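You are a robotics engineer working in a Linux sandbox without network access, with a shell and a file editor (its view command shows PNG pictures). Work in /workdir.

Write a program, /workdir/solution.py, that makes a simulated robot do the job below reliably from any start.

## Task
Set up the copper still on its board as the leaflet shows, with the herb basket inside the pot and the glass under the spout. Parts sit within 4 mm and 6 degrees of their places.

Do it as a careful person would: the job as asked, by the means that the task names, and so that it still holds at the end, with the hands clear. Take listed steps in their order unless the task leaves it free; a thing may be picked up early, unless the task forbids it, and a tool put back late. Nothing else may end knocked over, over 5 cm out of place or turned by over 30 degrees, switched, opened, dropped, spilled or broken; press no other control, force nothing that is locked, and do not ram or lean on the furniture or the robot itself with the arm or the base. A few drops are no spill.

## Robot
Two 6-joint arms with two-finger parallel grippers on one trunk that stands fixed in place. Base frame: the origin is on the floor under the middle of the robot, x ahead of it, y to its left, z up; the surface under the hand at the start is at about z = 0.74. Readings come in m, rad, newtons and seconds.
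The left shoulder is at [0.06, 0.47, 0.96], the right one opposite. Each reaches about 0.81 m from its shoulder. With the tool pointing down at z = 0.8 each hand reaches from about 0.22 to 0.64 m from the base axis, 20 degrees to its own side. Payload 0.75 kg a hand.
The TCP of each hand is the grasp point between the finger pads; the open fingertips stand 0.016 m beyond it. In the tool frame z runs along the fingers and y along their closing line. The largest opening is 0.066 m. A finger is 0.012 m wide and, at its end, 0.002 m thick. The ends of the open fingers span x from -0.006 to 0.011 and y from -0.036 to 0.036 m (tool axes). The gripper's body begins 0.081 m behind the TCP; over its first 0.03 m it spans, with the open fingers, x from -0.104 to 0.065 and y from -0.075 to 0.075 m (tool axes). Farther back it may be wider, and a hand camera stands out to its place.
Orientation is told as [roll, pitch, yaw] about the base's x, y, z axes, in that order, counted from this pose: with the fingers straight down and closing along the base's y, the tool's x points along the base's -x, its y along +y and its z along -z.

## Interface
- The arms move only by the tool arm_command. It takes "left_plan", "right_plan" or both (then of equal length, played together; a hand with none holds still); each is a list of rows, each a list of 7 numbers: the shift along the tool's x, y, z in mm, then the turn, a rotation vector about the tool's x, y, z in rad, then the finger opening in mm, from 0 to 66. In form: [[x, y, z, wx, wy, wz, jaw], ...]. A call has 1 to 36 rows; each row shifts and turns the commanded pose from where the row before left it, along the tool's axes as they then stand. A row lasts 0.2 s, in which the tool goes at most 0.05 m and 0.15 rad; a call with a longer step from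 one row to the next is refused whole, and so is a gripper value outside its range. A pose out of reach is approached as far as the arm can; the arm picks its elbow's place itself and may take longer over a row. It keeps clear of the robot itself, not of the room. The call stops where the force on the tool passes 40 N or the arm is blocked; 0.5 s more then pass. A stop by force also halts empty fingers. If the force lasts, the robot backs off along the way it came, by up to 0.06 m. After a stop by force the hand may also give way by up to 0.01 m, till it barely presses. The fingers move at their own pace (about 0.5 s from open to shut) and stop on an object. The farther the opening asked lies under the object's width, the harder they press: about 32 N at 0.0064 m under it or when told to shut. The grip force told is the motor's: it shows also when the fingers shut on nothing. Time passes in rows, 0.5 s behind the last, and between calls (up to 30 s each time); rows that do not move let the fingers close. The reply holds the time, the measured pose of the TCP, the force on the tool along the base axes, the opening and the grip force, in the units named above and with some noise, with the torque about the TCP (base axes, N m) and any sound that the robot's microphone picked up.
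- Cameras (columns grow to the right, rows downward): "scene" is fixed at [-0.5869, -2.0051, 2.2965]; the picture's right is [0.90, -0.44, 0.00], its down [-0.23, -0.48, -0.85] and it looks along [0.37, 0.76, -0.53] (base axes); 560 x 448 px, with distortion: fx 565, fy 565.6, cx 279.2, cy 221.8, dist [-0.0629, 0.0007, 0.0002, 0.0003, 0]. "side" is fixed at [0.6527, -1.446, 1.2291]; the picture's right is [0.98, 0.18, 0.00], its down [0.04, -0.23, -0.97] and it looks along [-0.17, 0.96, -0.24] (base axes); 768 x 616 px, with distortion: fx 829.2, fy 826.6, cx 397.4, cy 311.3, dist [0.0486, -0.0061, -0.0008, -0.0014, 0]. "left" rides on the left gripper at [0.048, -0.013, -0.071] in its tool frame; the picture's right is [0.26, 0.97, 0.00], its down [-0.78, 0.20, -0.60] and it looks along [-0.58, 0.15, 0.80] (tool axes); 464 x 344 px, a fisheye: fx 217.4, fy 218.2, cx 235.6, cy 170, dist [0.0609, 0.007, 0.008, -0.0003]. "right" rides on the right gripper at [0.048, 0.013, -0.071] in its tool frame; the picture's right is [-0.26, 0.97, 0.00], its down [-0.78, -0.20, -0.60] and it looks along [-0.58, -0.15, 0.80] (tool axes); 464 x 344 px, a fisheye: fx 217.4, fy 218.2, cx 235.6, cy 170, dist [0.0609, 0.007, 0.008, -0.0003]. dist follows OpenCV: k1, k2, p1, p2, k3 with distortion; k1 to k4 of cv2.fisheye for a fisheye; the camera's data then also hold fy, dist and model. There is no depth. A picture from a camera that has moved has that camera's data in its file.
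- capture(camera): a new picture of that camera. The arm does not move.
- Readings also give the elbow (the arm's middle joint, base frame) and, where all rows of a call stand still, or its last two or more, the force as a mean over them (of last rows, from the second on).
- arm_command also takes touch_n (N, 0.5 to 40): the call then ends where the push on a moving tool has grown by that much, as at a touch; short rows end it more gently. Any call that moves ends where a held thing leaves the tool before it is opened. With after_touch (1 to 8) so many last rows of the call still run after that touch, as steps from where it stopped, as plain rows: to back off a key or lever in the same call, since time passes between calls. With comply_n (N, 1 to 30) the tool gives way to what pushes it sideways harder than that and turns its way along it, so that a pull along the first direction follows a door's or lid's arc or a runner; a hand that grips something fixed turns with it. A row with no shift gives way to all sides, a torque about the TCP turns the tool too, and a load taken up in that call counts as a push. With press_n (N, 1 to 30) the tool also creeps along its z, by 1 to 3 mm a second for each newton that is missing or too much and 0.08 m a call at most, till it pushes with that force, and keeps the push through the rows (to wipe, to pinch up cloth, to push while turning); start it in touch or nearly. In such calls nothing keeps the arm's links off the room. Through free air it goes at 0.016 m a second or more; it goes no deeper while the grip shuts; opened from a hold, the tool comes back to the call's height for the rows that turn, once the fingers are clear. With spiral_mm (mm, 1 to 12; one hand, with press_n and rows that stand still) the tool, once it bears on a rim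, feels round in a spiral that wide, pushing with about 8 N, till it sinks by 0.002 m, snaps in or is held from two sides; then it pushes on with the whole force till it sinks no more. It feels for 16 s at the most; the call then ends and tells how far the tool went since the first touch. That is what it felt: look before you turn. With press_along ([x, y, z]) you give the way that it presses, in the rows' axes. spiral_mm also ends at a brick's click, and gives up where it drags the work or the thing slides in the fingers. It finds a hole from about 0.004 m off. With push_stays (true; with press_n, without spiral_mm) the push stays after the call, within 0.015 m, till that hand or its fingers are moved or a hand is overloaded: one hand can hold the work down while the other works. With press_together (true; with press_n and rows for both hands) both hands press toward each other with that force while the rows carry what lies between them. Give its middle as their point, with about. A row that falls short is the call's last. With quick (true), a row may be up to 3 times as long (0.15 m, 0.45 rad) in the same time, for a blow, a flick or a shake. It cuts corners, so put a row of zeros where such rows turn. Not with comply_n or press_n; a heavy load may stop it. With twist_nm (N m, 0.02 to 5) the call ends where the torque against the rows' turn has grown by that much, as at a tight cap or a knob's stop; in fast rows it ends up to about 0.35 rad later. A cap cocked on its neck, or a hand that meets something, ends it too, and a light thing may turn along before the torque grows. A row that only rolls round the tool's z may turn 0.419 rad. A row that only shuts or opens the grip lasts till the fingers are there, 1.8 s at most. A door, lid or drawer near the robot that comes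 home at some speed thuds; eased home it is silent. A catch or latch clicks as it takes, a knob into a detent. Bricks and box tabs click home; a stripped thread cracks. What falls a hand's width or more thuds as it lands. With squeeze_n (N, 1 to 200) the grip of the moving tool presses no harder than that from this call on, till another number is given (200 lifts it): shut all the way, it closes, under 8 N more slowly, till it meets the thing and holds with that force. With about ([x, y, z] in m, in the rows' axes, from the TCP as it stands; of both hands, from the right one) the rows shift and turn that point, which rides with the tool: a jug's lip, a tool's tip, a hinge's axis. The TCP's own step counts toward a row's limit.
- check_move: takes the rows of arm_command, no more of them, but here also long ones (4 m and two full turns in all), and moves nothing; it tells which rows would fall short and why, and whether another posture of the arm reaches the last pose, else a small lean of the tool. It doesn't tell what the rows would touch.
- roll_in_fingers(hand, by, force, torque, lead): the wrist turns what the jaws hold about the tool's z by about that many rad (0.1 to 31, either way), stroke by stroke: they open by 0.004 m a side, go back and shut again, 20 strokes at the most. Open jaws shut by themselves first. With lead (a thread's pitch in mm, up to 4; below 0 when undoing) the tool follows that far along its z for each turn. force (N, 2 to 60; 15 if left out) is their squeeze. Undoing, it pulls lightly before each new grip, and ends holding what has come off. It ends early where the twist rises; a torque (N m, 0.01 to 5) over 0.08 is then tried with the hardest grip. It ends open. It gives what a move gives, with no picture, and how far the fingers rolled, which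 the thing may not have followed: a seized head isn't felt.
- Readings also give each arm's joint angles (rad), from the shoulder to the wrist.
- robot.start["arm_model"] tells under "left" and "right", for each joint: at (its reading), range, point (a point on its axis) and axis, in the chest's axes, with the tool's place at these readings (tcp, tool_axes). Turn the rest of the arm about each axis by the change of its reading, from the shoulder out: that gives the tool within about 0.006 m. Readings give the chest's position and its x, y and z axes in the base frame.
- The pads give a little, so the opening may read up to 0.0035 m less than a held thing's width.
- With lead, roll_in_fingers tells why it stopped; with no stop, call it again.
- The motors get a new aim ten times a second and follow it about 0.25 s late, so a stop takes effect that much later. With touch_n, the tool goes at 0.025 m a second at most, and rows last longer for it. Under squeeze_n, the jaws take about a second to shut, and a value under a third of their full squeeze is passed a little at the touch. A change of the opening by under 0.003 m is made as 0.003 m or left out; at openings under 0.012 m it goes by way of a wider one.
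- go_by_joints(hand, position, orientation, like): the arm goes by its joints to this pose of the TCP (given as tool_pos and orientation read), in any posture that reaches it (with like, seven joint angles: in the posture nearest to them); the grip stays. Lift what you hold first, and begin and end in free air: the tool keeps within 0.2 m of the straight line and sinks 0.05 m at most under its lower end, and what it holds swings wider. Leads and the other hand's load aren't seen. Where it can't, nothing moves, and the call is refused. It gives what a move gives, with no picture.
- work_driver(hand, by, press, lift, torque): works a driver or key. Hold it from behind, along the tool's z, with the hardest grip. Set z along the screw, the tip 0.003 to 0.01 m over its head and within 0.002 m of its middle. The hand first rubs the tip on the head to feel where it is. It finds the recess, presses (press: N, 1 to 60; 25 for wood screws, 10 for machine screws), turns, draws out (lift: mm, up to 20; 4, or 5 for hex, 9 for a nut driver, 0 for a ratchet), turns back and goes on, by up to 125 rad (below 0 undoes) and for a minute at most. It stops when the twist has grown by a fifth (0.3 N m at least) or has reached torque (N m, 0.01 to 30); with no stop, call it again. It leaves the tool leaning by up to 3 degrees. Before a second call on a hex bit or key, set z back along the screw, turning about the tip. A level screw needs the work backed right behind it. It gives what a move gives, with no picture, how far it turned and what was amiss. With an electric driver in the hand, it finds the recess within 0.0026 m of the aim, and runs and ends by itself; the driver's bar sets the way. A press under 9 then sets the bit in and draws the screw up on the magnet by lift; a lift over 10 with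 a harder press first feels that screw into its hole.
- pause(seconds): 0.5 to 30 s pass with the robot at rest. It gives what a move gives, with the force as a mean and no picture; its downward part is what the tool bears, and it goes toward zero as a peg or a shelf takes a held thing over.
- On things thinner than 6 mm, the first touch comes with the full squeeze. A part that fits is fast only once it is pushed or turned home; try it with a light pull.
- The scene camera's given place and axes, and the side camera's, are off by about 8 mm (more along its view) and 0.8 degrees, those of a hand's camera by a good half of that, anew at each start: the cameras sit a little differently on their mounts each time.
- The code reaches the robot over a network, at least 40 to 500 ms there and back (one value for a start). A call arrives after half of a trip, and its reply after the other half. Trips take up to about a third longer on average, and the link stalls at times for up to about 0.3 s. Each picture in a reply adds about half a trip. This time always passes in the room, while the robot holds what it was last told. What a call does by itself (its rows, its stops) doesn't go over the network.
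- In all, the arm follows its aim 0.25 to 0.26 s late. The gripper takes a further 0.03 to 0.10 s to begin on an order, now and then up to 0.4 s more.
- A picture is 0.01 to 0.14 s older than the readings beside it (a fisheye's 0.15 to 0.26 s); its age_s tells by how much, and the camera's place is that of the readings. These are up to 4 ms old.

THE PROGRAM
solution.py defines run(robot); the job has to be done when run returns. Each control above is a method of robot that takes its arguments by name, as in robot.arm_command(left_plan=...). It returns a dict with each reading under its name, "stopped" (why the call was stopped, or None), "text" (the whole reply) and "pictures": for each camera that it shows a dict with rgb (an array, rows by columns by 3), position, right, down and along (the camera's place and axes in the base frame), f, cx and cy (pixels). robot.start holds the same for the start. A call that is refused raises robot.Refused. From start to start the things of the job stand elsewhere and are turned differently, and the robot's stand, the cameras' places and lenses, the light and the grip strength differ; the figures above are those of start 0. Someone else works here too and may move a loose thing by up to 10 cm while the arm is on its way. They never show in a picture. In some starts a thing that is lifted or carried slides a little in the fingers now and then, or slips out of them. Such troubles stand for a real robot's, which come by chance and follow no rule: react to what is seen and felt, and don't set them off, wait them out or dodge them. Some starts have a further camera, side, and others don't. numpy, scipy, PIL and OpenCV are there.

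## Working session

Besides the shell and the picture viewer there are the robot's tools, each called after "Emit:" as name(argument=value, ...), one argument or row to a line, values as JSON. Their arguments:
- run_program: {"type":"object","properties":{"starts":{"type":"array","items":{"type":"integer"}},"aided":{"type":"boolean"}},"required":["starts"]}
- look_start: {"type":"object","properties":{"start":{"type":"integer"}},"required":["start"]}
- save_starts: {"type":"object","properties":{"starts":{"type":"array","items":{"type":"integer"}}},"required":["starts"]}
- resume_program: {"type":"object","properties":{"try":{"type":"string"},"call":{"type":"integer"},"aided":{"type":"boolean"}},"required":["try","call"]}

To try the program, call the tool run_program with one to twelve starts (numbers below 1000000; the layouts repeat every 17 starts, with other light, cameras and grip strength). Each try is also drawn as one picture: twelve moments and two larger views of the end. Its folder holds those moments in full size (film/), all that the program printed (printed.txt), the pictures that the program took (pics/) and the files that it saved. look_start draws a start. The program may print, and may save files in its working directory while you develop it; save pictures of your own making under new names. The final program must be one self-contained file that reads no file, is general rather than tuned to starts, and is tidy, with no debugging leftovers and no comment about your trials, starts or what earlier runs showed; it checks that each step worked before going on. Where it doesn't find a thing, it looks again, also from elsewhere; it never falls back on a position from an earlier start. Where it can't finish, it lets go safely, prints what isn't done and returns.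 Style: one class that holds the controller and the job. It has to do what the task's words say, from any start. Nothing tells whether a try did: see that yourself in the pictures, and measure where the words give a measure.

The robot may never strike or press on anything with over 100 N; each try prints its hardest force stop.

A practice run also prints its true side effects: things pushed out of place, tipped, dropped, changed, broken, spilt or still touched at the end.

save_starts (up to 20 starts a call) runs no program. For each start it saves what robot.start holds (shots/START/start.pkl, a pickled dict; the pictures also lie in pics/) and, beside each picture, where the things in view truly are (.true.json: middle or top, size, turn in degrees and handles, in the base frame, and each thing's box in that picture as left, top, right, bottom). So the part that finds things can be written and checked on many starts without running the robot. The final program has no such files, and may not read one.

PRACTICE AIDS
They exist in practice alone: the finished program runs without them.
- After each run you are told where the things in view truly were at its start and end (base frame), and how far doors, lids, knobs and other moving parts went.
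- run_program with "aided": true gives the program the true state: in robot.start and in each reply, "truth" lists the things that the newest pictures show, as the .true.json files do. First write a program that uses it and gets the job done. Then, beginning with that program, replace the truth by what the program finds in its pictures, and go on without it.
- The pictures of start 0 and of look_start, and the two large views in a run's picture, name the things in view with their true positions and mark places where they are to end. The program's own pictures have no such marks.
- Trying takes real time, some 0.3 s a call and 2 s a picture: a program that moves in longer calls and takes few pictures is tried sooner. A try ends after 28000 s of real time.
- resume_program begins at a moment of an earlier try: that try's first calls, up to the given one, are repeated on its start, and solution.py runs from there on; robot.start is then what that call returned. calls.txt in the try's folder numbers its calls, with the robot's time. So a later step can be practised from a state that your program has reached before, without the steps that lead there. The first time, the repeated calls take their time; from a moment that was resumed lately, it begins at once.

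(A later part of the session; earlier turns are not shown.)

Emit:
run_program(
  starts=[1,13],
  aided=true,
)

```text
start 1: the program ran to its end; ended at 590 s after 359 calls; force stops 0; side effects: hs pot is still touched; picture: runs/011_start1/film.png
truly, at the start (base frame, m): still board middle [0.455, -0.055, 0.798], turned 29.0 degrees; spirit burner middle [0.342, 0.153, 0.761], turned 18.0 degrees; still trivet middle [0.346, 0.271, 0.773], turned 90.0 degrees; copper still pot middle [0.503, 0.235, 0.792], turned 118.0 degrees; herb basket middle [0.555, 0.416, 0.772], turned 111.0 degrees; onion shaped still head middle [0.671, 0.261, 0.791], turned -100.0 degrees; little green glass middle [0.362, -0.315, 0.767], turned -22.0 degrees; worm cooler middle [0.385, -0.43, 0.788], turned -99.0 degrees; swan neck pipe middle [0.605, -0.342, 0.82], turned -70.0 degrees; dial thermometer middle [0.496, -0.432, 0.761], turned -24.0 degrees; thermometer holder middle [0.465, -0.285, 0.753], turned -90.0 degrees; pipe rest middle [0.607, -0.346, 0.791], turned -70.0 degrees
truly, at the end (base frame, m): still board middle [0.454, -0.055, 0.798], turned 29.0 degrees; spirit burner middle [0.378, -0.078, 0.779], turned -102.0 degrees; still trivet middle [0.378, -0.077, 0.791], turned 149.0 degrees; copper still pot middle [0.378, -0.077, 0.886], turned 125.0 degrees; herb basket middle [0.555, 0.416, 0.772], turned 111.0 degrees; onion shaped still head middle [0.671, 0.261, 0.791], turned -100.0 degrees; little green glass middle [0.362, -0.315, 0.767], turned -22.0 degrees; worm cooler middle [0.385, -0.43, 0.788], turned -99.0 degrees; swan neck pipe middle [0.605, -0.342, 0.82], turned -70.0 degrees; dial thermometer middle [0.496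, -0.432, 0.761], turned -24.0 degrees; thermometer holder middle [0.465, -0.285, 0.753], turned -90.0 degrees; pipe rest middle [0.607, -0.346, 0.791], turned -70.0 degrees
py", line 1797, in build
    self.install(name)
    ~~~~~~~~~~~~^^^^^^
  File "solution.py", line 1831, in g
    try: r=f(B,*a,**k)
           ~^^^^^^^^^^
  File "solution.py", line 1789, in install
    raise Failure(f"the {name} is not in its place")
<run_path>.Failure: the pot is not in its place

home: 2 wall 917

start 13: the program ran to its end; ended at 528 s after 323 calls; force stops 0; side effects: hs pot is still touched; picture: runs/011_start13/film.png
truly, at the start (base frame, m): still board middle [0.438, -0.027, 0.798], turned -89.0 degrees; spirit burner middle [0.306, 0.216, 0.761], turned 60.0 degrees; still trivet middle [0.357, 0.347, 0.773], turned -174.0 degrees; copper still pot middle [0.514, 0.26, 0.792], turned -59.0 degrees; herb basket middle [0.64, 0.105, 0.772], turned 2.0 degrees; onion shaped still head middle [0.523, 0.412, 0.791], turned 97.0 degrees; little green glass middle [0.3, -0.078, 0.767], turned 74.0 degrees; worm cooler middle [0.464, -0.497, 0.788], turned -6.0 degrees; swan neck pipe middle [0.665, -0.231, 0.82], turned -84.0 degrees; dial thermometer middle [0.357, -0.221, 0.761], turned -39.0 degrees; thermometer holder middle [0.465, -0.235, 0.753], turned -90.0 degrees
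truly, at the end (base frame, m): still board middle [0.438, -0.027, 0.798], turned -89.0 degrees; spirit burner middle [0.455, 0.051, 0.779], turned 98.0 degrees; still trivet middle [0.454, 0.053, 0.791], turned -89.0 degrees; copper still pot middle [0.455, 0.052, 0.885], turned -75.0 degrees; herb basket middle [0.64, 0.105, 0.772], turned 2.0 degrees; onion shaped still head middle [0.523, 0.412, 0.791], turned 97.0 degrees; little green glass middle [0.3, -0.078, 0.767], turned 74.0 degrees; worm cooler middle [0.464, -0.497, 0.788], turned -6.0 degrees; swan neck pipe middle [0.665, -0.231, 0.82], turned -84.0 degrees; dial thermometer middle [0.357, -0.221, 0.761], turned -39.0 degrees; thermometer holder middle [0.465, -0.235, 0.753], turned -90.0 degrees; pipe rest middle [0.666, -0.235, 0.791], turned -84.0 degrees; leaflet middle [0.828, -0.048, 0.873], turned -90.0 degrees
py", line 1797, in build
    self.install(name)
    ~~~~~~~~~~~~^^^^^^
  File "solution.py", line 1831, in g
    try: r=f(B,*a,**k)
           ~^^^^^^^^^^
  File "solution.py", line 1789, in install
    raise Failure(f"the {name} is not in its place")
<run_path>.Failure: the pot is not in its place

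home: 2 wall 838
```

```bash
cd /workdir && cut -c1-210 runs/011_start1/log.txt | head -130
```

```text
2 t2 SURVEY
3 t6    drive l 1 err (1.0 0.8 2.5) 0.3deg F(5.4 1.1 7.4)
46 t105 ===== burner wall 137
46 t105 PICK left burner tilt 30 at (0.0 0.0 20.0) from (32.3 14.3 74.0) q (0.7 0.8 1.3 0.3 1.4 -2.7)
49 t134  look l boar93 triv87 burn?24 lean 0.0 | true z740 tilt 0 d(-60.5 -38.3 -0.0)
50 t134  look l triv86 burn?23 lean 0.0 | true z740 tilt 0 d(-60.5 -38.3 -0.0)
50 t134   FAIL in pick Lost('burner')
50 t134 FIND_AGAIN burner
52 t138  look l boar87 triv90 cool97
52 t138   watch az -156 dip 58 d 0.30
54 t143  look l boar87 triv88 pot88 head92 rest80 pipe76 cool85
54 t143   watch az -66 dip 58 d 0.30
56 t145  look l boar87 triv90 pot86 head88 rest81 pipe72 cool83
56 t145   watch az -66 dip 58 d 0.30
56 t145 PICK left burner tilt 30 at (0.0 0.0 20.0) from (36.6 17.1 74.0) q (0.9 0.7 1.6 -0.5 1.1 2.3)
58 t155  look l pot73 triv83 burn84 bask72 lean 0.0 | true z740 tilt 0 d(-18.6 -10.0 -0.0)
60 t157  look l pot78 triv85 burn81 bask73 lean 0.0 | true z740 tilt 0 d(-18.6 -10.0 -0.0)
62 t159  look l pot74 triv76 burn72 bask68 lean 0.1 | true z740 tilt 0 d(-18.6 -10.1 -0.0)
63 t161   jaw l 0 -> 46.9 F 32.4
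65 t163  look l pot70 triv79 burn74 bask74 | grip (0.2 0.0 20.2) w46.9 lean 0.6 | true z759 tilt 1 d(-18.1 -10.0 -0.8)
65 t163 INSERT left burner
68 t173  look l boar68 burn67 rest86 pipe84 | grip (0.3 0.1 20.2) w46.9 | seat (0.3 1.0 21.3) lean 0.8 | true z779 tilt 1 d(-20.8 -11.9 -1.6)
70 t180  look r boar59 burn82 pot82 triv86 | grip (0.2 0.1 20.2) w46.9 | seat (0.5 -0.7 22.8) lean 0.8 | true z780 tilt 1 d(-20.7 -11.7 -1.0)
70 t180   watch az 129 dip 19 d 0.17
73 t183  look l boar65 burn64 rest86 hold88 | grip (0.2 0.2 20.2) w46.5 | seat (-0.4 0.0 14.3) lean 0.1 | true z772 tilt 1 d(-20.5 -12.0 -1.5)
75 t187  look r boar71 burn68 pot68 | grip (0.2 0.1 20.3) w46.5 | seat (-0.1 -0.1 14.7) lean 0.0 | true z772 tilt 1 d(-20.1 -12.2 -1.1)
75 t187   watch az 87 dip 18 d 0.17
78 t190  look l boar64 burn71 rest90 pipe88 hold89 | grip (0.2 0.2 20.2) w46.5 | seat (0.0 0.7 8.8) lean 0.1 | true z767 tilt 1 d(-21.0 -11.4 -2.0)
79 t190  look r boar72 burn63 pot71 | grip (0.2 0.1 20.2) w46.5 | seat (0.2 0.6 8.8) lean 0.1 | true z767 tilt 1 d(-20.9 -11.4 -2.0)
84 t197  look l boar62 burn71 rest91 pipe85 hold93 | grip (0.2 0.2 20.2) w46.5 | seat (0.2 -0.1 9.3) lean 0.2 | true z767 tilt 1 d(-20.8 -12.1 -1.4)
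85 t197  look r boar70 burn66 pot68 | grip (0.2 0.2 20.2) w46.5 | seat (0.2 -0.1 9.3) lean 0.2 | true z767 tilt 1 d(-20.8 -12.1 -1.5)
85 t197 LOWER left burner
87 t200  look l boar63 burn76 rest92 pipe83 hold90 | grip (0.5 1.0 19.7) w46.5 | seat (-0.6 -0.1 2.3) lean 0.4 | true z760 tilt 1 d(-21.6 -11.1 -1.5)
88 t200  look r boar73 burn57 pot69 | grip (0.2 0.2 20.3) w46.5 | seat (0.0 -0.7 1.7) lean 0.3 | true z760 tilt 1 d(-21.0 -11.7 -2.1)
88 t200 LET_GO left burner
89 t202   jaw l 60 -> 60.5 F 0.1
90 t202  look l boar64 burn75 rest91 pipe83 hold87 | seat (-0.5 -0.2 0.8) lean 1.0 | true z758 tilt 0 d(-21.2 -11.4 -1.0)
92 t205  look l boar73 burn80 rest90 pipe81 hold87 | seat (-0.3 -0.3 0.9) lean 1.1 | true z758 tilt 0 d(-21.2 -11.5 -0.9)
93 t205  look r boar72 burn?46 pot77 triv89 | seat (-0.3 -0.3 0.9) lean 1.1 | true z758 tilt 0 d(-21.2 -11.5 -0.9)
93 t205 ===== trivet wall 276
93 t205 PICK left trivet tilt 30 at (-17.6 -42.5 60.5) from (32.9 26.1 74.0) q (0.3 0.5 1.9 0.7 0.9 -2.1)
95 t220    drive l 2 err (1.3 -0.9 2.0) 0.2deg F(9.9 -2.3 -1.2)
96 t220  look l pot81 triv76 boar88 lean 0.0 | true z740 tilt 0 d(-17.1 -9.9 -0.0)
98 t222  look l pot80 triv71 boar88 lean 0.1 | true z740 tilt 0 d(-17.1 -9.9 -0.0)
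102 t227  look l triv70 pot69 boar87 lean 0.1 | true z740 tilt 0 d(-17.2 -9.9 -0.0)
103 t229   jaw l 0 -> 8.0 F 32.8
105 t231  look l triv67 pot79 boar91 | grip (-16.8 -42.7 61.0) w8.0 lean 0.4 | true z757 tilt 0 d(-17.3 -10.7 -0.5)
105 t231 INSERT left trivet
106 t238    drive l 2 err (-1.2 0.5 -2.7) 0.4deg F(-3.0 2.5 -4.1)
107 t238  look l boar75 triv75 glas92 hold88 | grip (-16.9 -42.6 61.0) w8.0 | seat (-2.0 1.3 21.7) yaw -0.1 lean 0.8 | true z779 tilt 1 d(-20.8 -10.9 -1.0)
109 t245  look r boar69 triv61 burn58 pot92 head73 | grip (-16.8 -42.8 61.2) w8.0 | seat (-1.4 -0.3 22.6) yaw -0.0 lean 0.3 | true z780 tilt 1 d(-20.4 -11.4 -1.1)
109 t245   watch az 116 dip 13 d 0.17
111 t247  look l boar76 triv73 glas93 hold86 | grip (-16.9 -42.8 61.2) w8.0 | seat (-1.5 -0.0 16.4) yaw 0.2 lean 0.4 | true z774 tilt 0 d(-20.5 -12.1 -1.4)
114 t259  look r boar86 triv83 rest92 pipe79 cool78 glas77 hold83 | grip (-17.0 -42.8 61.1) w8.0 | seat (-0.8 -1.2 18.2) yaw 0.2 lean 0.3 | true z775 tilt 0 d(-20.8 -12.3 -0.6)
114 t259   watch az 33 dip 46 d 0.26
115 t261    drive l 1 err (-0.1 -1.7 1.9) 0.6deg F(-4.0 5.6 -3.6)
118 t264  look l boar74 triv75 burn57 glas89 hold88 | grip (-16.9 -42.8 61.1) w8.0 | seat (0.7 0.3 11.1) yaw 0.1 lean 0.3 | true z768 tilt 1 d(-20.3 -11.8 -0.7)
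119 t264  look r boar87 triv80 rest90 pipe79 cool77 glas72 hold81 | grip (-16.9 -42.8 61.1) w8.0 | seat (0.7 0.1 11.1) yaw 0.1 lean 0.4 | true z768 tilt 1 d(-20.3 -12.0 -0.7)
124 t270  look l boar74 triv75 burn67 glas94 hold86 | grip (-17.0 -42.8 61.1) w8.0 | seat (-1.0 1.3 8.9) yaw 0.0 lean 0.4 | true z766 tilt 1 d(-21.0 -11.8 -0.9)
125 t270  look r boar88 triv78 rest93 pipe77 cool79 glas76 hold80 | grip (-16.9 -42.8 61.1) w8.0 | seat (-0.9 1.2 8.9) yaw 0.1 lean 0.4 | true z766 tilt 1 d(-21.0 -11.9 -0.9)
130 t277  look l boar76 triv77 burn59 glas90 hold85 | grip (-17.0 -42.8 61.1) w8.0 | seat (-0.3 0.1 9.6) yaw -0.1 lean 0.3 | true z767 tilt 1 d(-20.4 -11.0 -1.2)
131 t277  look r boar88 triv79 rest92 pipe79 cool76 glas69 hold80 | grip (-17.0 -42.8 61.1) w8.0 | seat (-0.3 -0.0 9.6) yaw -0.1 lean 0.3 | true z767 tilt 1 d(-20.4 -11.1 -1.2)
131 t277 LOWER left trivet
133 t280  look l boar71 triv77 burn63 glas95 | grip (-17.0 -42.7 61.0) w8.0 | seat (-0.8 0.8 1.3) yaw -0.1 lean 0.4 | true z759 tilt 1 d(-21.0 -11.3 -1.5)
134 t280  look r boar88 triv83 rest92 pipe78 cool76 burn68 glas71 hold80 | grip (-16.9 -42.7 61.0) w8.0 | seat (-0.7 0.5 1.2) yaw -0.1 lean 0.3 | true z759 tilt 1 d(-20.9 -11.5 -1.6)
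134 t280 LET_GO left trivet
135 t282   jaw l 22 -> 22.0 F 0.1
136 t282  look l boar70 triv75 burn73 rest85 pipe75 | seat (-0.9 0.8 0.8) yaw -0.2 lean 0.2 | true z758 tilt 0 d(-21.0 -11.3 -1.0)
137 t285    drive l 1 err (1.9 0.6 2.2) 0.4deg F(2.8 -3.1 -1.6)
138 t285  look l boar83 triv83 rest89 pipe87 burn76 cool91 glas89 hold82 | seat (-0.8 0.8 0.8) yaw -0.2 lean 0.1 | true z758 tilt 0 d(-20.9 -11.3 -1.0)
139 t285  look r boar88 triv83 rest92 pipe79 cool79 burn62 glas70 hold78 | seat (-0.7 0.6 0.8) yaw -0.1 lean 0.1 | true z758 tilt 0 d(-20.9 -11.5 -1.1)
139 t285 ===== pot wall 400
139 t285 PICK left pot tilt 37 at (0.0 0.0 93.0) from (48.6 22.4 74.0) q (0.3 0.5 1.8 0.9 0.6 -1.6)
142 t296  look l pot73 boar88 head88 triv92 pipe82 lean 0.2 | true z740 tilt 0 d(-17.0 -11.3 0.2)
144 t299  look l pot70 boar89 head88 triv93 pipe80 lean 0.2 | true z740 tilt 0 d(-17.0 -11.2 0.2)
148 t306    drive l 1 err (-2.4 -0.0 -1.9) 0.3deg F(-1.9 1.1 -2.0)
149 t306  look l pot67 boar88 head87 lean 0.2 | true z740 tilt 0 d(-17.0 -11.2 0.2)
151 t309    drive l 1 err (1.9 0.9 2.5) 0.4deg F(5.1 -0.8 -0.9)
153 t312   jaw l 0 -> 53.6 F 33.0
155 t314  look l pot71 boar88 head87 triv94 burn82 | grip (-0.1 0.8 92.7) w53.6 lean 0.6 | true z757 tilt 1 d(-17.0 -11.7 0.9)
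155 t314 INSERT left pot
156 t322    drive l 3 err (0.2 -0.1 -3.6) 0.5deg F(3.1 -4.5 -3.5)
157 t322  look l pot72 boar82 cool81 glas93 | grip (-0.2 1.0 92.8) w53.6 | seat (-0.6 0.5 15.2) lean 0.5 | true z836 tilt 0 d(-21.3 -11.0 1.1)
159 t327  look r boar78 pot64 rest77 triv77 burn?55 head81 | grip (-0.3 1.4 93.0) w53.6 | seat (-0.0 -0.7 15.7) lean 0.3 | true z837 tilt 0 d(-20.7 -11.2 0.6)
159 t327   watch az 102 dip 33 d 0.21
163 t332  look l boar80 pot69 cool85 glas92 | grip (-0.3 1.4 93.0) w53.6 | seat (-1.3 0.0 9.3) lean 0.2 | true z831 tilt 0 d(-21.0 -11.5 0.2)
165 t338  look r boar92 pot75 triv67 rest90 pipe85 glas87 hold89 | grip (-0.3 1.4 93.1) w53.6 | seat (-1.5 -0.4 10.2) lean 0.2 | true z832 tilt 0 d(-21.1 -11.9 0.1)
165 t338   watch az 24 dip 43 d 0.26
169 t343  look l boar84 pot72 cool76 glas86 | grip (-0.3 1.5 93.1) w53.6 | seat (-1.0 0.1 4.5) lean 0.2 | true z826 tilt 0 d(-20.6 -11.4 0.4)
170 t343  look r boar91 pot78 triv68 rest88 pipe84 glas88 hold89 | grip (-0.3 1.5 93.1) w53.6 | seat (-1.2 -0.1 4.4) lean 0.2 | true z826 tilt 0 d(-20.8 -11.6 0.4)
175 t350  look l boar81 pot72 cool88 glas80 | grip (-0.3 1.5 93.1) w53.6 | seat (-1.5 -0.7 4.9) lean 0.3 | true z827 tilt 0 d(-21.1 -12.2 -0.2)
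176 t350  look r boar90 pot79 triv66 rest88 pipe86 glas87 hold92 | grip (-0.3 1.6 93.1) w53.6 | seat (-1.7 -0.9 4.8) lean 0.4 | true z827 tilt 0 d(-21.3 -12.4 -0.2)
181 t357  look l boar80 pot71 pipe70 cool81 glas82 | grip (-0.3 1.6 93.1) w53.6 | seat (-1.4 1.2 3.2) lean 0.5 | true z825 tilt 0 d(-21.0 -12.3 0.1)
182 t357  look r boar89 pot81 triv68 rest88 pipe85 glas88 hold91 | grip (-0.3 1.6 93.1) w53.6 | seat (-1.6 1.0 3.1) lean 0.5 | true z825 tilt 0 d(-21.2 -12.5 0.0)
187 t364  look l boar79 pot72 cool86 glas78 | grip (-0.3 1.5 93.1) w53.6 | seat (1.3 0.5 5.3) lean 0.3 | true z827 tilt 0 d(-21.3 -12.0 0.2)
188 t364  look r boar90 pot78 triv71 rest88 pipe86 glas86 hold90 | grip (-0.3 1.6 93.1) w53.6 | seat (1.0 0.3 5.2) lean 0.3 | true z827 tilt 0 d(-21.5 -12.2 0.1)
191 t367  look l boar79 pot72 cool87 glas85 | grip (-0.3 1.6 93.1) w53.6 | seat (-0.5 0.8 4.3) lean 0.4 | true z826 tilt 0 d(-21.0 -11.7 0.2)
192 t367  look r boar90 pot80 triv66 rest87 pipe83 glas87 hold90 | grip (-0.3 1.6 93.1) w53.6 | seat (-0.7 0.7 4.2) lean 0.5 | true z826 tilt 0 d(-21.2 -11.8 0.2)
194 t370  look l boar79 pot72 cool86 glas88 | grip (-0.3 1.6 93.1) w53.6 | seat (-0.4 0.3 3.8) lean 0.4 | true z825 tilt 0 d(-20.9 -12.2 0.8)
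194 t370 LOWER left pot
196 t371  look l boar82 pot71 pipe68 cool84 glas90 | grip (-0.2 1.2 92.9) w53.6 | seat (0.0 0.2 1.7) lean 0.3 | true z823 tilt 0 d(-21.5 -11.3 0.7)
197 t371  look r boar90 pot78 triv66 rest86 pipe85 glas87 hold91 | grip (-0.2 1.4 93.1) w53.6 | seat (-0.1 -0.2 1.4) lean 0.3 | true z823 tilt 0 d(-21.6 -11.7 0.4)
197 t371 LET_GO left pot
198 t374   jaw l 66 -> 66.1 F 0.0
199 t374  look l boar80 pot70 pipe77 cool86 glas89 | seat (-0.3 0.8 -4.8) lean 0.3 | true z816 tilt 0 d(-21.8 -10.9 1.2)
200 t376    drive l 1 err (-0.0 -0.3 3.8) 0.3deg F(8.4 -13.0 3.0)
201 t376  look l boar80 pot70 rest79 pipe87 cool89 glas87 | seat (-0.4 0.9 -4.8) lean 0.3 | true z816 tilt 0 d(-21.8 -10.8 1.2)
202 t376  look r boar85 pot70 triv69 rest88 pipe84 glas87 head82 hold91 | seat (-0.1 0.2 -5.1) lean 0.3 | true z816 tilt 0 d(-21.6 -11.4 0.9)
202 t376 PICK left pot tilt 37 at (0.0 0.0 93.0) from (35.6 -8.8 81.7) q (1.0 0.6 1.3 0.0 0.6 -0.0)
204 t386    drive l 1 err (-1.4 0.9 2.8) 0.2deg F(-1.1 1.4 -0.7)
205 t386  look l boar81 pot68 rest81 pipe84 cool86 glas84 | seat (-0.1 0.2 -5.1) lean 0.3 | true z816 tilt 0 d(-21.6 -11.4 0.9)
207 t389    drive l 1 err (-0.2 -0.5 3.9) 0.6deg F(-0.1 -1.0 -0.6)
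209 t391  look l boar82 pot66 pipe85 cool88 glas87 | seat (-0.1 0.3 -5.2) lean 0.3 | true z816 tilt 0 d(-21.6 -11.3 0.9)
212 t395  look l boar83 pot67 pipe73 cool89 glas84 | seat (-0.1 0.3 -5.2) lean 0.3 | true z816 tilt 0 d(-21.6 -11.3 0.9)
213 t396   jaw l 0 -> 53.6 F 32.9
214 t398    drive l 1 err (0.2 -1.0 -3.2) 0.1deg F(0.3 0.2 -6.3)
215 t398  look l pot73 boar82 cool88 glas89 | grip (0.4 -0.6 93.2) w53.6 | seat (-0.2 -0.5 10.7) lean 0.3 | true z832 tilt 0 d(-21.7 -11.1 0.7)
215 t398 INSERT left pot
216 t400    drive l 1 err (0.7 -0.7 -3.2) 0.3deg F(7.6 -14.0 -2.1)
217 t400  look l pot70 boar82 cool86 glas88 | grip (0.4 -0.6 93.2) w53.6 | seat (-0.2 -0.6 15.7) lean 0.3 | true z837 tilt 0 d(-21.7 -11.2 0.7)
219 t405  look r boar79 pot62 rest71 triv74 burn?54 head78 | grip (0.3 -0.2 93.5) w53.6 | seat (0.3 -0.9 15.1) lean 0.3 | true z836 tilt 0 d(-20.2 -11.5 1.1)
219 t405   watch az 102 dip 33 d 0.21
222 t409  look l pot69 boar81 cool88 glas87 | grip (0.3 -0.2 93.5) w53.6 | seat (-0.1 0.1 10.6) lean 0.2 | true z832 tilt 0 d(-20.7 -11.6 0.6)
224 t415  look r boar94 pot78 triv67 rest90 pipe82 glas88 hold86 | grip (0.3 -0.2 93.5) w53.6 | seat (0.2 -1.1 12.0) lean 0.3 | true z833 tilt 1 d(-21.3 -12.8 1.0)
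224 t415   watch az 24 dip 43 d 0.26
229 t421  look l boar80 pot73 cool83 glas85 | grip (0.3 -0.1 93.5) w53.6 | seat (0.1 0.3 3.6) lean 0.1 | true z825 tilt 0 d(-20.4 -11.3 0.6)
230 t421  look r boar89 pot76 triv68 rest88 pipe83 glas87 hold88 | grip (0.3 -0.1 93.6) w53.6 | seat (-0.2 0.1 3.3) lean 0.1 | true z825 tilt 0 d(-20.7 -11.5 0.4)
230 t421 LOWER left pot
232 t423  look l boar84 pot68 pipe66 cool86 glas88 | grip (0.4 -0.3 93.4) w53.6 | seat (-1.0 1.6 -1.0) lean 0.1 | true z820 tilt 0 d(-20.5 -12.0 1.0)
233 t423  look r boar89 pot77 triv62 rest90 pipe84 glas90 hold90 | grip (0.3 -0.1 93.6) w53.6 | seat (-1.2 1.3 -1.2) lean 0.1 | true z820 tilt 0 d(-20.7 -12.3 0.8)
```

```bash
cd /workdir; ls; ls src dev runs; wc -l src/*; cat src/1_geometry.py src/2_parts.py
```

```text
dev
pics
runs
shots
solution.py
src
start0
dev:
_all.py
a.png
b.png
ba.pkl
ba.py
ba2.pkl
ba2.py
build.py
c.png
c1.py
cfg.py
coarse.pkl
crop.py
d1.py
d2.py
e1.py
f1.py
geom.py
h1.py
lib.py
m0.png
m1.png
m2.png
off.py
p1.py
p2.py
par.json
shapes.py
sheet.py
t1.py
t2.py
t3.py
t4.py
t5.py
t6.py
t7.py
t8.py
tail_log.py
tail_palm.py
tail_survey.py
tour_005_start12.pkl
tour_005_start3.pkl
truth.py
us_005_start12_left.png
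us_005_start12_right.png
us_005_start3_left.png
us_005_start3_right.png
x1.py
x2.py
x3.py
xbase.py
zo.py
zoom.py

runs:
002_start3
003_start0
004_start0
005_start12
005_start3
006_start12
006_start3
007_start3
008_start0
008_start1
008_start2
008_start3
008_start4
008_start5
009_start1
009_start10
009_start11
009_start3
009_start6
009_start7
009_start8
009_start9
010_start12
011_start1
011_start13

src:
1_geometry.py
2_parts.py
3_arm.py
4_vision.py
5_grasps.py
6a_belief.py
6b_find.py
6c_move.py
6d_plan.py
6e_job.py
  272 src/1_geometry.py
   55 src/2_parts.py
  148 src/3_arm.py
  245 src/4_vision.py
  144 src/5_grasps.py
  219 src/6a_belief.py
  144 src/6b_find.py
  170 src/6c_move.py
  166 src/6d_plan.py
  240 src/6e_job.py
 1803 total
"""Sets up the copper still on its board, in the order of the leaflet.

The hand cameras are matched against outline models of the parts. One Kalman
filter holds the errors of both arms and the poses of all parts. One hand
carries a part while the other hand's camera watches it go into its seat.
"""
from types import SimpleNamespace

import cv2
import numpy as np
from scipy.interpolate import CubicSpline
from scipy.linalg import block_diag
from scipy.sparse.csgraph import dijkstra
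from scipy.spatial import ConvexHull, cKDTree
from scipy.spatial.transform import Rotation

MM = 1e-3
DEG = np.pi / 180
UP = np.array([0.0, 0.0, 1.0])
TABLE = 0.74


# ---------------------------------------------------------------- frames

def unit(v):
    return v / (np.linalg.norm(v, axis=-1, keepdims=True) + 1e-12)


def skew(v):
    return np.array([[0, -v[2], v[1]], [v[2], 0, -v[0]], [-v[1], v[0], 0]])


def rotation(v):
    return cv2.Rodrigues(np.array(v, float))[0]


def frame(position=(0, 0, 0), axes=np.eye(3)):
    pose = np.eye(4)
    pose[:3, :3], pose[:3, 3] = axes, position
    return pose


def spin(angle):
    return frame(axes=rotation([0, 0, angle]))


def raised(pose, height):
    return frame(UP * height) @ pose


def inverse(pose):
    return frame(-pose[:3, :3].T @ pose[:3, 3], pose[:3, :3].T)


def apply(pose, points):
    return points @ pose[:3, :3].T + pose[:3, 3]


def nudge(twist):
    """The frame reached by a shift and a rotation vector."""
    return frame(twist[:3], rotation(twist[3:]))


def gap(a, b):
    """The twist that nudges frame a onto frame b."""
    step = inverse(a) @ b
    return np.r_[step[:3, 3], Rotation.from_matrix(step[:3, :3]).as_rotvec()]


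def carried(pose):
    """Turns a twist of a frame into the twist of `pose`, which rides on it."""
    back = pose[:3, :3].T
    return np.block([[back, -back @ skew(pose[:3, 3])], [np.zeros((3, 3)), back]])


def heading(pose):
    return np.arctan2(pose[1, 0] - pose[0, 1], pose[0, 0] + pose[1, 1])


def lean(pose):
    return np.arccos(np.clip(pose[2, 2], -1, 1))


def levelled(pose):
    return frame(pose[:3, 3]) @ spin(heading(pose))


def wrapped(angle, period=2 * np.pi):
    return (angle + period / 2) % period - period / 2


def between(a, b, step=0.015, turn=0.1):
    """Frames on the straight way from a to b, without a."""
    twist = gap(a, b)
    count = int(max(np.linalg.norm(twist[:3]) / step, np.linalg.norm(twist[3:]) / turn)) + 1
    return [a @ nudge(twist * (i + 1) / count) for i in range(count)]


def spread(shift, turn):
    """A pose covariance from deviations in mm and degrees."""
    return np.diag(np.r_[np.ones(3) * shift * MM, np.ones(3) * turn * DEG] ** 2)


# ---------------------------------------------------------------- solids
# A solid has smooth skins, sharp creases and a signed distance. Sizes are given in mm.

def curve(points, density=3):
    points = np.array(points, float)
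    length = np.r_[0, np.cumsum(np.linalg.norm(np.diff(points, axis=0), axis=1))]
    at = np.interp(np.arange(density * (len(points) - 1) + 1) / density, np.arange(len(points)), length)
    return [tuple(p) for p in CubicSpline(length, points, bc_type="natural")(at)]


def solid(skins, creases, distance, low, high, faces=()):
    return SimpleNamespace(skins=skins, creases=creases, distance=distance, low=low, high=high, faces=faces)


def turned(outline, hidden=(), at=(0, 0), arc=(0, 360)):
    """A solid of revolution. Its (radius, height) outline runs anticlockwise; `hidden` closes it unseen."""
    p = np.array([*outline, *hidden], float) * MM
    centre = np.array([*at, 0]) * MM
    radius = p[:, 0].max()
    angles = np.radians(np.linspace(*arc, int(np.clip(round(radius / MM / 6) * 12, 24, 96)) + 1))
    out = np.c_[np.cos(angles), np.sin(angles), 0 * angles]

    def sweep(rows):
        return rows[:, None, :1] * out + rows[:, None, 1:] * UP

    side = np.roll(p, -1, 0) - p
    normal = unit(side[:, ::-1] * [1, -1])
    sharp = (normal * np.roll(normal, 1, 0)).sum(1) < 0.8
    corner = unit(normal + np.roll(normal, 1, 0))
    skins, creases = [], []
    for i in range(len(outline)):
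        j, length = (i + 1) % len(p), np.linalg.norm(side[i])
        if j < len(outline) and p[i, 0] + p[j, 0] > 0:
            t = np.linspace(0, 1, int(length / (2 * MM)) + 2)[:, None]
            a, b = (normal[i] if sharp[k] or length > 9 * MM else corner[k] for k in (i, j))
            skins.append((sweep(p[i] + t * side[i]) + centre, sweep(unit(a + t * (b - a)))))
        if sharp[i] and p[i, 0] > 0:
            creases.append((sweep(p[[i]])[0] + centre, sweep(corner[[i]])[0], np.cross(UP, out)))

    cell = 0.25 * MM
    origin = np.array([0, p[:, 1].min() - 12 * MM])
    size = ((p.max(0) + 12 * MM - origin) / cell).astype(int) + 1
    inside = np.zeros(size[::-1], np.uint8)
    cv2.fillPoly(inside, [np.round((p - origin) / cell * 16).astype(np.int32)], 1, shift=4)
    field = cell * (cv2.distanceTransform(1 - inside, cv2.DIST_L2, 5) - cv2.distanceTransform(inside, cv2.DIST_L2, 5))

    def distance(points):
        x, y, z = (points - centre).T
        place = (np.c_[np.hypot(x, y), z] - origin) / cell
        index = np.clip(np.round(place), 0, size - 1).astype(int)
        result = field[index[:, 1], index[:, 0]] + np.linalg.norm(place - index, axis=1) * cell
        if arc != (0, 360):
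            in_gap = (np.degrees(np.arctan2(y, x)) - arc[0]) % 360 > arc[1] - arc[0]
            result[in_gap] = np.maximum(result[in_gap], 2 * MM)
        return result

    return solid(skins, creases, distance,
                 centre + [-radius, -radius, p[:, 1].min()], centre + [radius, radius, p[:, 1].max()])


def ring(inner, outer, bottom, top, **place):
    return turned([(inner, bottom), (outer, bottom), (outer, top), (inner, top)], **place)


def rod(radius, bottom, top, **place):
    return turned([(0, bottom), (radius, bottom), (radius, top), (0, top)], **place)


def tube(path, radius):
    p, radius = np.array(path, float) * MM, radius * MM
    across = unit(np.cross(p[-1] - p[0], p[len(p) // 2] - p[0]))
    inward = np.cross(unit(np.gradient(p, axis=0)), across)
    angles = np.linspace(0, 2 * np.pi, 25)[:, None]
    normals = np.cos(angles) * across + np.sin(angles) * inward[:, None]
    tree = cKDTree(p)
    return solid([(p[:, None] + radius * normals, normals)], [], lambda points: tree.query(points)[0] - radius,
                 p.min(0) - radius, p.max(0) + radius)


def straight_crease(a, b, outward, spacing=2.5 * MM):
    count = int(np.linalg.norm(b - a) / spacing) + 1
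    t = (np.arange(count)[:, None] + 0.5) / count
    return a + t * (b - a), np.tile(unit(outward), (count, 1)), np.tile(unit(b - a), (count, 1))


def convex(corners):
    p = np.array(corners, float) * MM
    hull = ConvexHull(p)
    normals = hull.equations[:, :3]
    creases = [straight_crease(*p[np.delete(face, k)], normals[i] + normals[j])
               for i, (face, others) in enumerate(zip(hull.simplices, hull.neighbors))
               for k, j in enumerate(others) if j > i and normals[i] @ normals[j] < 0.9]
    planes = np.unique(hull.equations.round(9), axis=0)
    faces = []
    for a, b, c in p[hull.simplices]:
        u, v = np.meshgrid(*(np.linspace(0, 1, int(np.linalg.norm(e - a) / (6 * MM)) + 2) for e in (b, c)))
        faces.append(a + np.outer(u[u + v <= 1], b - a) + np.outer(v[u + v <= 1], c - a))
    return solid([], creases, lambda points: (points @ planes[:, :3].T + planes[:, 3]).max(1),
                 p.min(0), p.max(0), faces)


def block(xs, ys, zs):
    return convex([(x, y, z) for x in xs for y in ys for z in zs])


def shape(*solids):
    """Joins solids. `cloud` samples the surface for collision tests."""
    points, normals, links, count = [np.zeros((0, 3))], [np.zeros((0, 3))], [np.zeros((0, 2), int)], 0
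    for skin, skin_normals in (skin for s in solids for skin in s.skins):
        index = np.arange(skin[..., 0].size).reshape(skin.shape[:2]) + count
        links += [np.c_[index[:-1].ravel(), index[1:].ravel()], np.c_[index[:, :-1].ravel(), index[:, 1:].ravel()]]
        points.append(skin.reshape(-1, 3))
        normals.append(skin_normals.reshape(-1, 3))
        count += index.size
    crease, outward, along = (np.concatenate([points[0], *(c[k] for s in solids for c in s.creases)]) for k in range(3))
    cloud = np.concatenate([crease, *points, *(face for s in solids for face in s.faces)])
    cloud = cloud[np.unique(np.floor(cloud / (5 * MM)), axis=0, return_index=True)[1]]
    return SimpleNamespace(solids=solids, points=np.concatenate(points), normals=np.concatenate(normals),
                           links=np.concatenate(links), crease=crease, outward=outward, along=along, cloud=cloud,
                           low=np.min([s.low for s in solids], 0), high=np.max([s.high for s in solids], 0))


def distance_to(model, points, limit=0.03):
    """Signed distances of points from a shape, cut off at `limit`."""
    result = np.full(len(points), limit)
    for s in model.solids:
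        near = np.flatnonzero(((points > s.low - limit) & (points < s.high + limit)).all(1))
        if len(near):
            result[near] = np.minimum(result[near], s.distance(points[near]))
    return result


def distance_table(model, cell, limit=0.03):
    """A faster form of distance_to for a shape that is asked often."""
    low = model.low - limit
    size = np.ceil((model.high + limit - low) / cell).astype(int) + 1
    table = distance_to(model, np.indices(size).reshape(3, -1).T * cell + low, limit).reshape(size)
    return lambda points: table[tuple(np.clip(((points - low) / cell + 0.5).astype(int), 0, size - 1).T)]


def contour(model, eye):
    """Points on the outlines and creases seen from `eye`, their normals across the view, and the way out."""
    facing = ((model.points - eye) * model.normals).sum(1)
    i, j = model.links[facing[model.links[:, 0]] * facing[model.links[:, 1]] < 0].T
    t = (facing[i] / (facing[i] - facing[j]))[:, None]
    points = model.points[i] + t * (model.points[j] - model.points[i])
    normals = unit(model.normals[i] + t * (model.normals[j] - model.normals[i]))
    across = unit(np.cross(model.crease - eye, model.along))
    across *= np.where((across * model.outward).sum(1) < 0, -1, 1)[:, None]
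    return np.r_[points, model.crease], np.r_[normals, across], np.r_[normals, model.outward]


def blocked(model, eye, points, margin=0.0):
    """Which of the points the shape hides from `eye`."""
    length = np.linalg.norm(eye - points, axis=1)
    way = (eye - points) / length[:, None] + 1e-12
    hit = np.zeros(len(points), bool)
    for s in model.solids:
        a, b = (s.low - margin - points) / way, (s.high + margin - points) / way
        enter, leave = np.maximum(np.minimum(a, b).max(1), 0), np.minimum(np.maximum(a, b).min(1), length)
        rays = np.flatnonzero((leave > enter) & ~hit)
        t = enter[rays]
        while len(rays):
            room = s.distance(points[rays] + t[:, None] * way[rays]) - margin
            hit[rays[room < 0]] = True
            t = t + np.maximum(room, 0.8 * MM)
            going = (room >= 0) & (t < leave[rays])
            rays, t = rays[going], t[going]
    return hit


# ---------------------------------------------------------------- the parts
# Each part's frame lies in the middle of its foot, z up.

POT_AT, COOLER_AT, GLASS_AT = (-78.6, 18.3), (82.4, 18.0), (82.4, -55.4)
LEGS = [(46 * np.cos(a), 46 * np.sin(a)) for a in np.radians([90, 210, 330])]
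PIPE_SPAN = 161

SHAPES = {
    "board": shape(
        block((-150, 150), (-90, 90), (0, 16)),
        ring(25.2, 27.8, 16, 21.5, at=POT_AT),
        *[ring(4.4, 7.2, 16, 23, at=np.add(POT_AT, leg)) for leg in LEGS],
        ring(19.3, 21.8, 16, 21.5, at=GLASS_AT),
        turned([(0, 16), (33.3, 16), (33.3, 24.6), (17.3, 35), (16.8, 40), (21.3, 57.6), (13.7, 82), (23, 83),
                (44.2, 90.2), (44.2, 100), (0, 100)], at=COOLER_AT),
        ring(41.3, 43.5, 100, 116, at=COOLER_AT, arc=(-79, 259))),
    "burner": shape(turned([(0, 0), (23, 0), (23.9, 1.5), *curve([(23.9, 20.6), (20.2, 26), (15, 29.2), (7, 30)]),
                            (7, 35.6), (3, 35.6), (3, 42), (0, 42)])),
    "trivet": shape(ring(42, 50, 55, 66), *[rod(3.1, 0, 55, at=leg) for leg in LEGS]),
    "pot": shape(turned([(0, 0), *curve([(42.4, 0), (52.5, 10), (58.7, 24), (60.3, 38), (57.1, 52), (47.8, 66),
                                         (35.6, 76), (25.8, 80)]), (25.8, 104), (24.2, 104)],
                        hidden=[(24.2, 55), (0, 55)])),
    "basket": shape(turned([(0, 0), (21, 0), (21, 39), (27, 39), (27, 41), (20.3, 41)], hidden=[(19.5, 2), (0, 2)]),
                    turned([(0, 50), (6.9, 50), (6.9, 63.5), (0, 64)])),
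    "head": shape(turned([(28, 0), (30.1, 0), *curve([(30.1, 15.2), (38.9, 25), (40, 38), (37.3, 51), (25.5, 63),
                                                      (16.3, 73), (10.5, 78.6)]), (10.5, 102), (7.8, 102)],
                         hidden=[(7.8, 70), (0, 70), (0, 45), (28, 40)])),
    "glass": shape(turned([(0, 0), (17.8, 0), (21.5, 55), (20.3, 55)], hidden=[(16.5, 7), (0, 7)])),
    "cooler": shape(turned([(0, 0), (39.6, 0), (39.6, 70.5), (40.1, 73.3), (36.3, 73.3)], hidden=[(37, 55), (0, 55)]),
                    turned([(8.9, 75), (8.9, 97), (6.7, 97)], hidden=[(6.7, 55), (8.9, 55)]),
                    tube(curve([(0, -39, 11.7), (0, -50, 11.7), (0, -60, 11), (0, -67, 9), (0, -72.3, 4)], 4), 3.3)),
    "pipe": shape(turned([(11.8, 74.4), (14.8, 74.4), (14.8, 91), (8.5, 103.2), (6.4, 116), (5.9, 116.2), (5.9, 136),
                          (3.2, 136)], hidden=[(3.2, 106), (0, 106), (0, 92), (11.8, 92)]),
                  tube(curve([(4, 0, 111.7), (25, 0, 117.8), (55, 0, 118.8), (90, 0, 105.9), (117.3, 0, 90),
                              (149.7, 0, 60), (160.5, 0, 32), (PIPE_SPAN, 0, 14)], 10), 5.2),
                  turned([(0, 0), (5.2, 0), (5.2, 14)], hidden=[(4, 20), (0, 20)], at=(PIPE_SPAN, 0))),
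    "thermometer": shape(turned([(0, 33.5), (17, 33.5), (17, 40.5), (16.3, 42), (0, 42)]), rod(1.7, 0, 33.5)),
    "holder": shape(turned([(0, 0), (20, 0), (20, 4.5), (8.8, 4.5), (8.8, 27), (0, 27)])),
    "rest": shape(block((-110, 110), (-30, 30), (0, 10)), rod(10.4, 10, 102, at=(-80.3, 0)),
                  ring(6.7, 12.7, 10, 24.2, at=(80.5, 0))),
}

COLOUR_OF = {"board": "dark wood", "rest": "pale wood", "pot": "copper", "cooler": "copper", "head": "copper",
             "pipe": "copper", "trivet": "iron", "basket": "brass", "burner": "brass", "glass": "green",
             "holder": "pale wood", "thermometer": "white"}
# After what turn about its upright a part looks the same again; the others are round.
PERIOD = {"board": 2 * np.pi, "rest": 2 * np.pi, "pipe": 2 * np.pi, "cooler": 2 * np.pi, "trivet": 2 * np.pi / 3}
PIPE_ON_REST = 12 * MM


def turns_of(name, step):
    period = PERIOD.get(name, 2 * np.pi)
    return np.arange(0, period - 1e-6, step)
```

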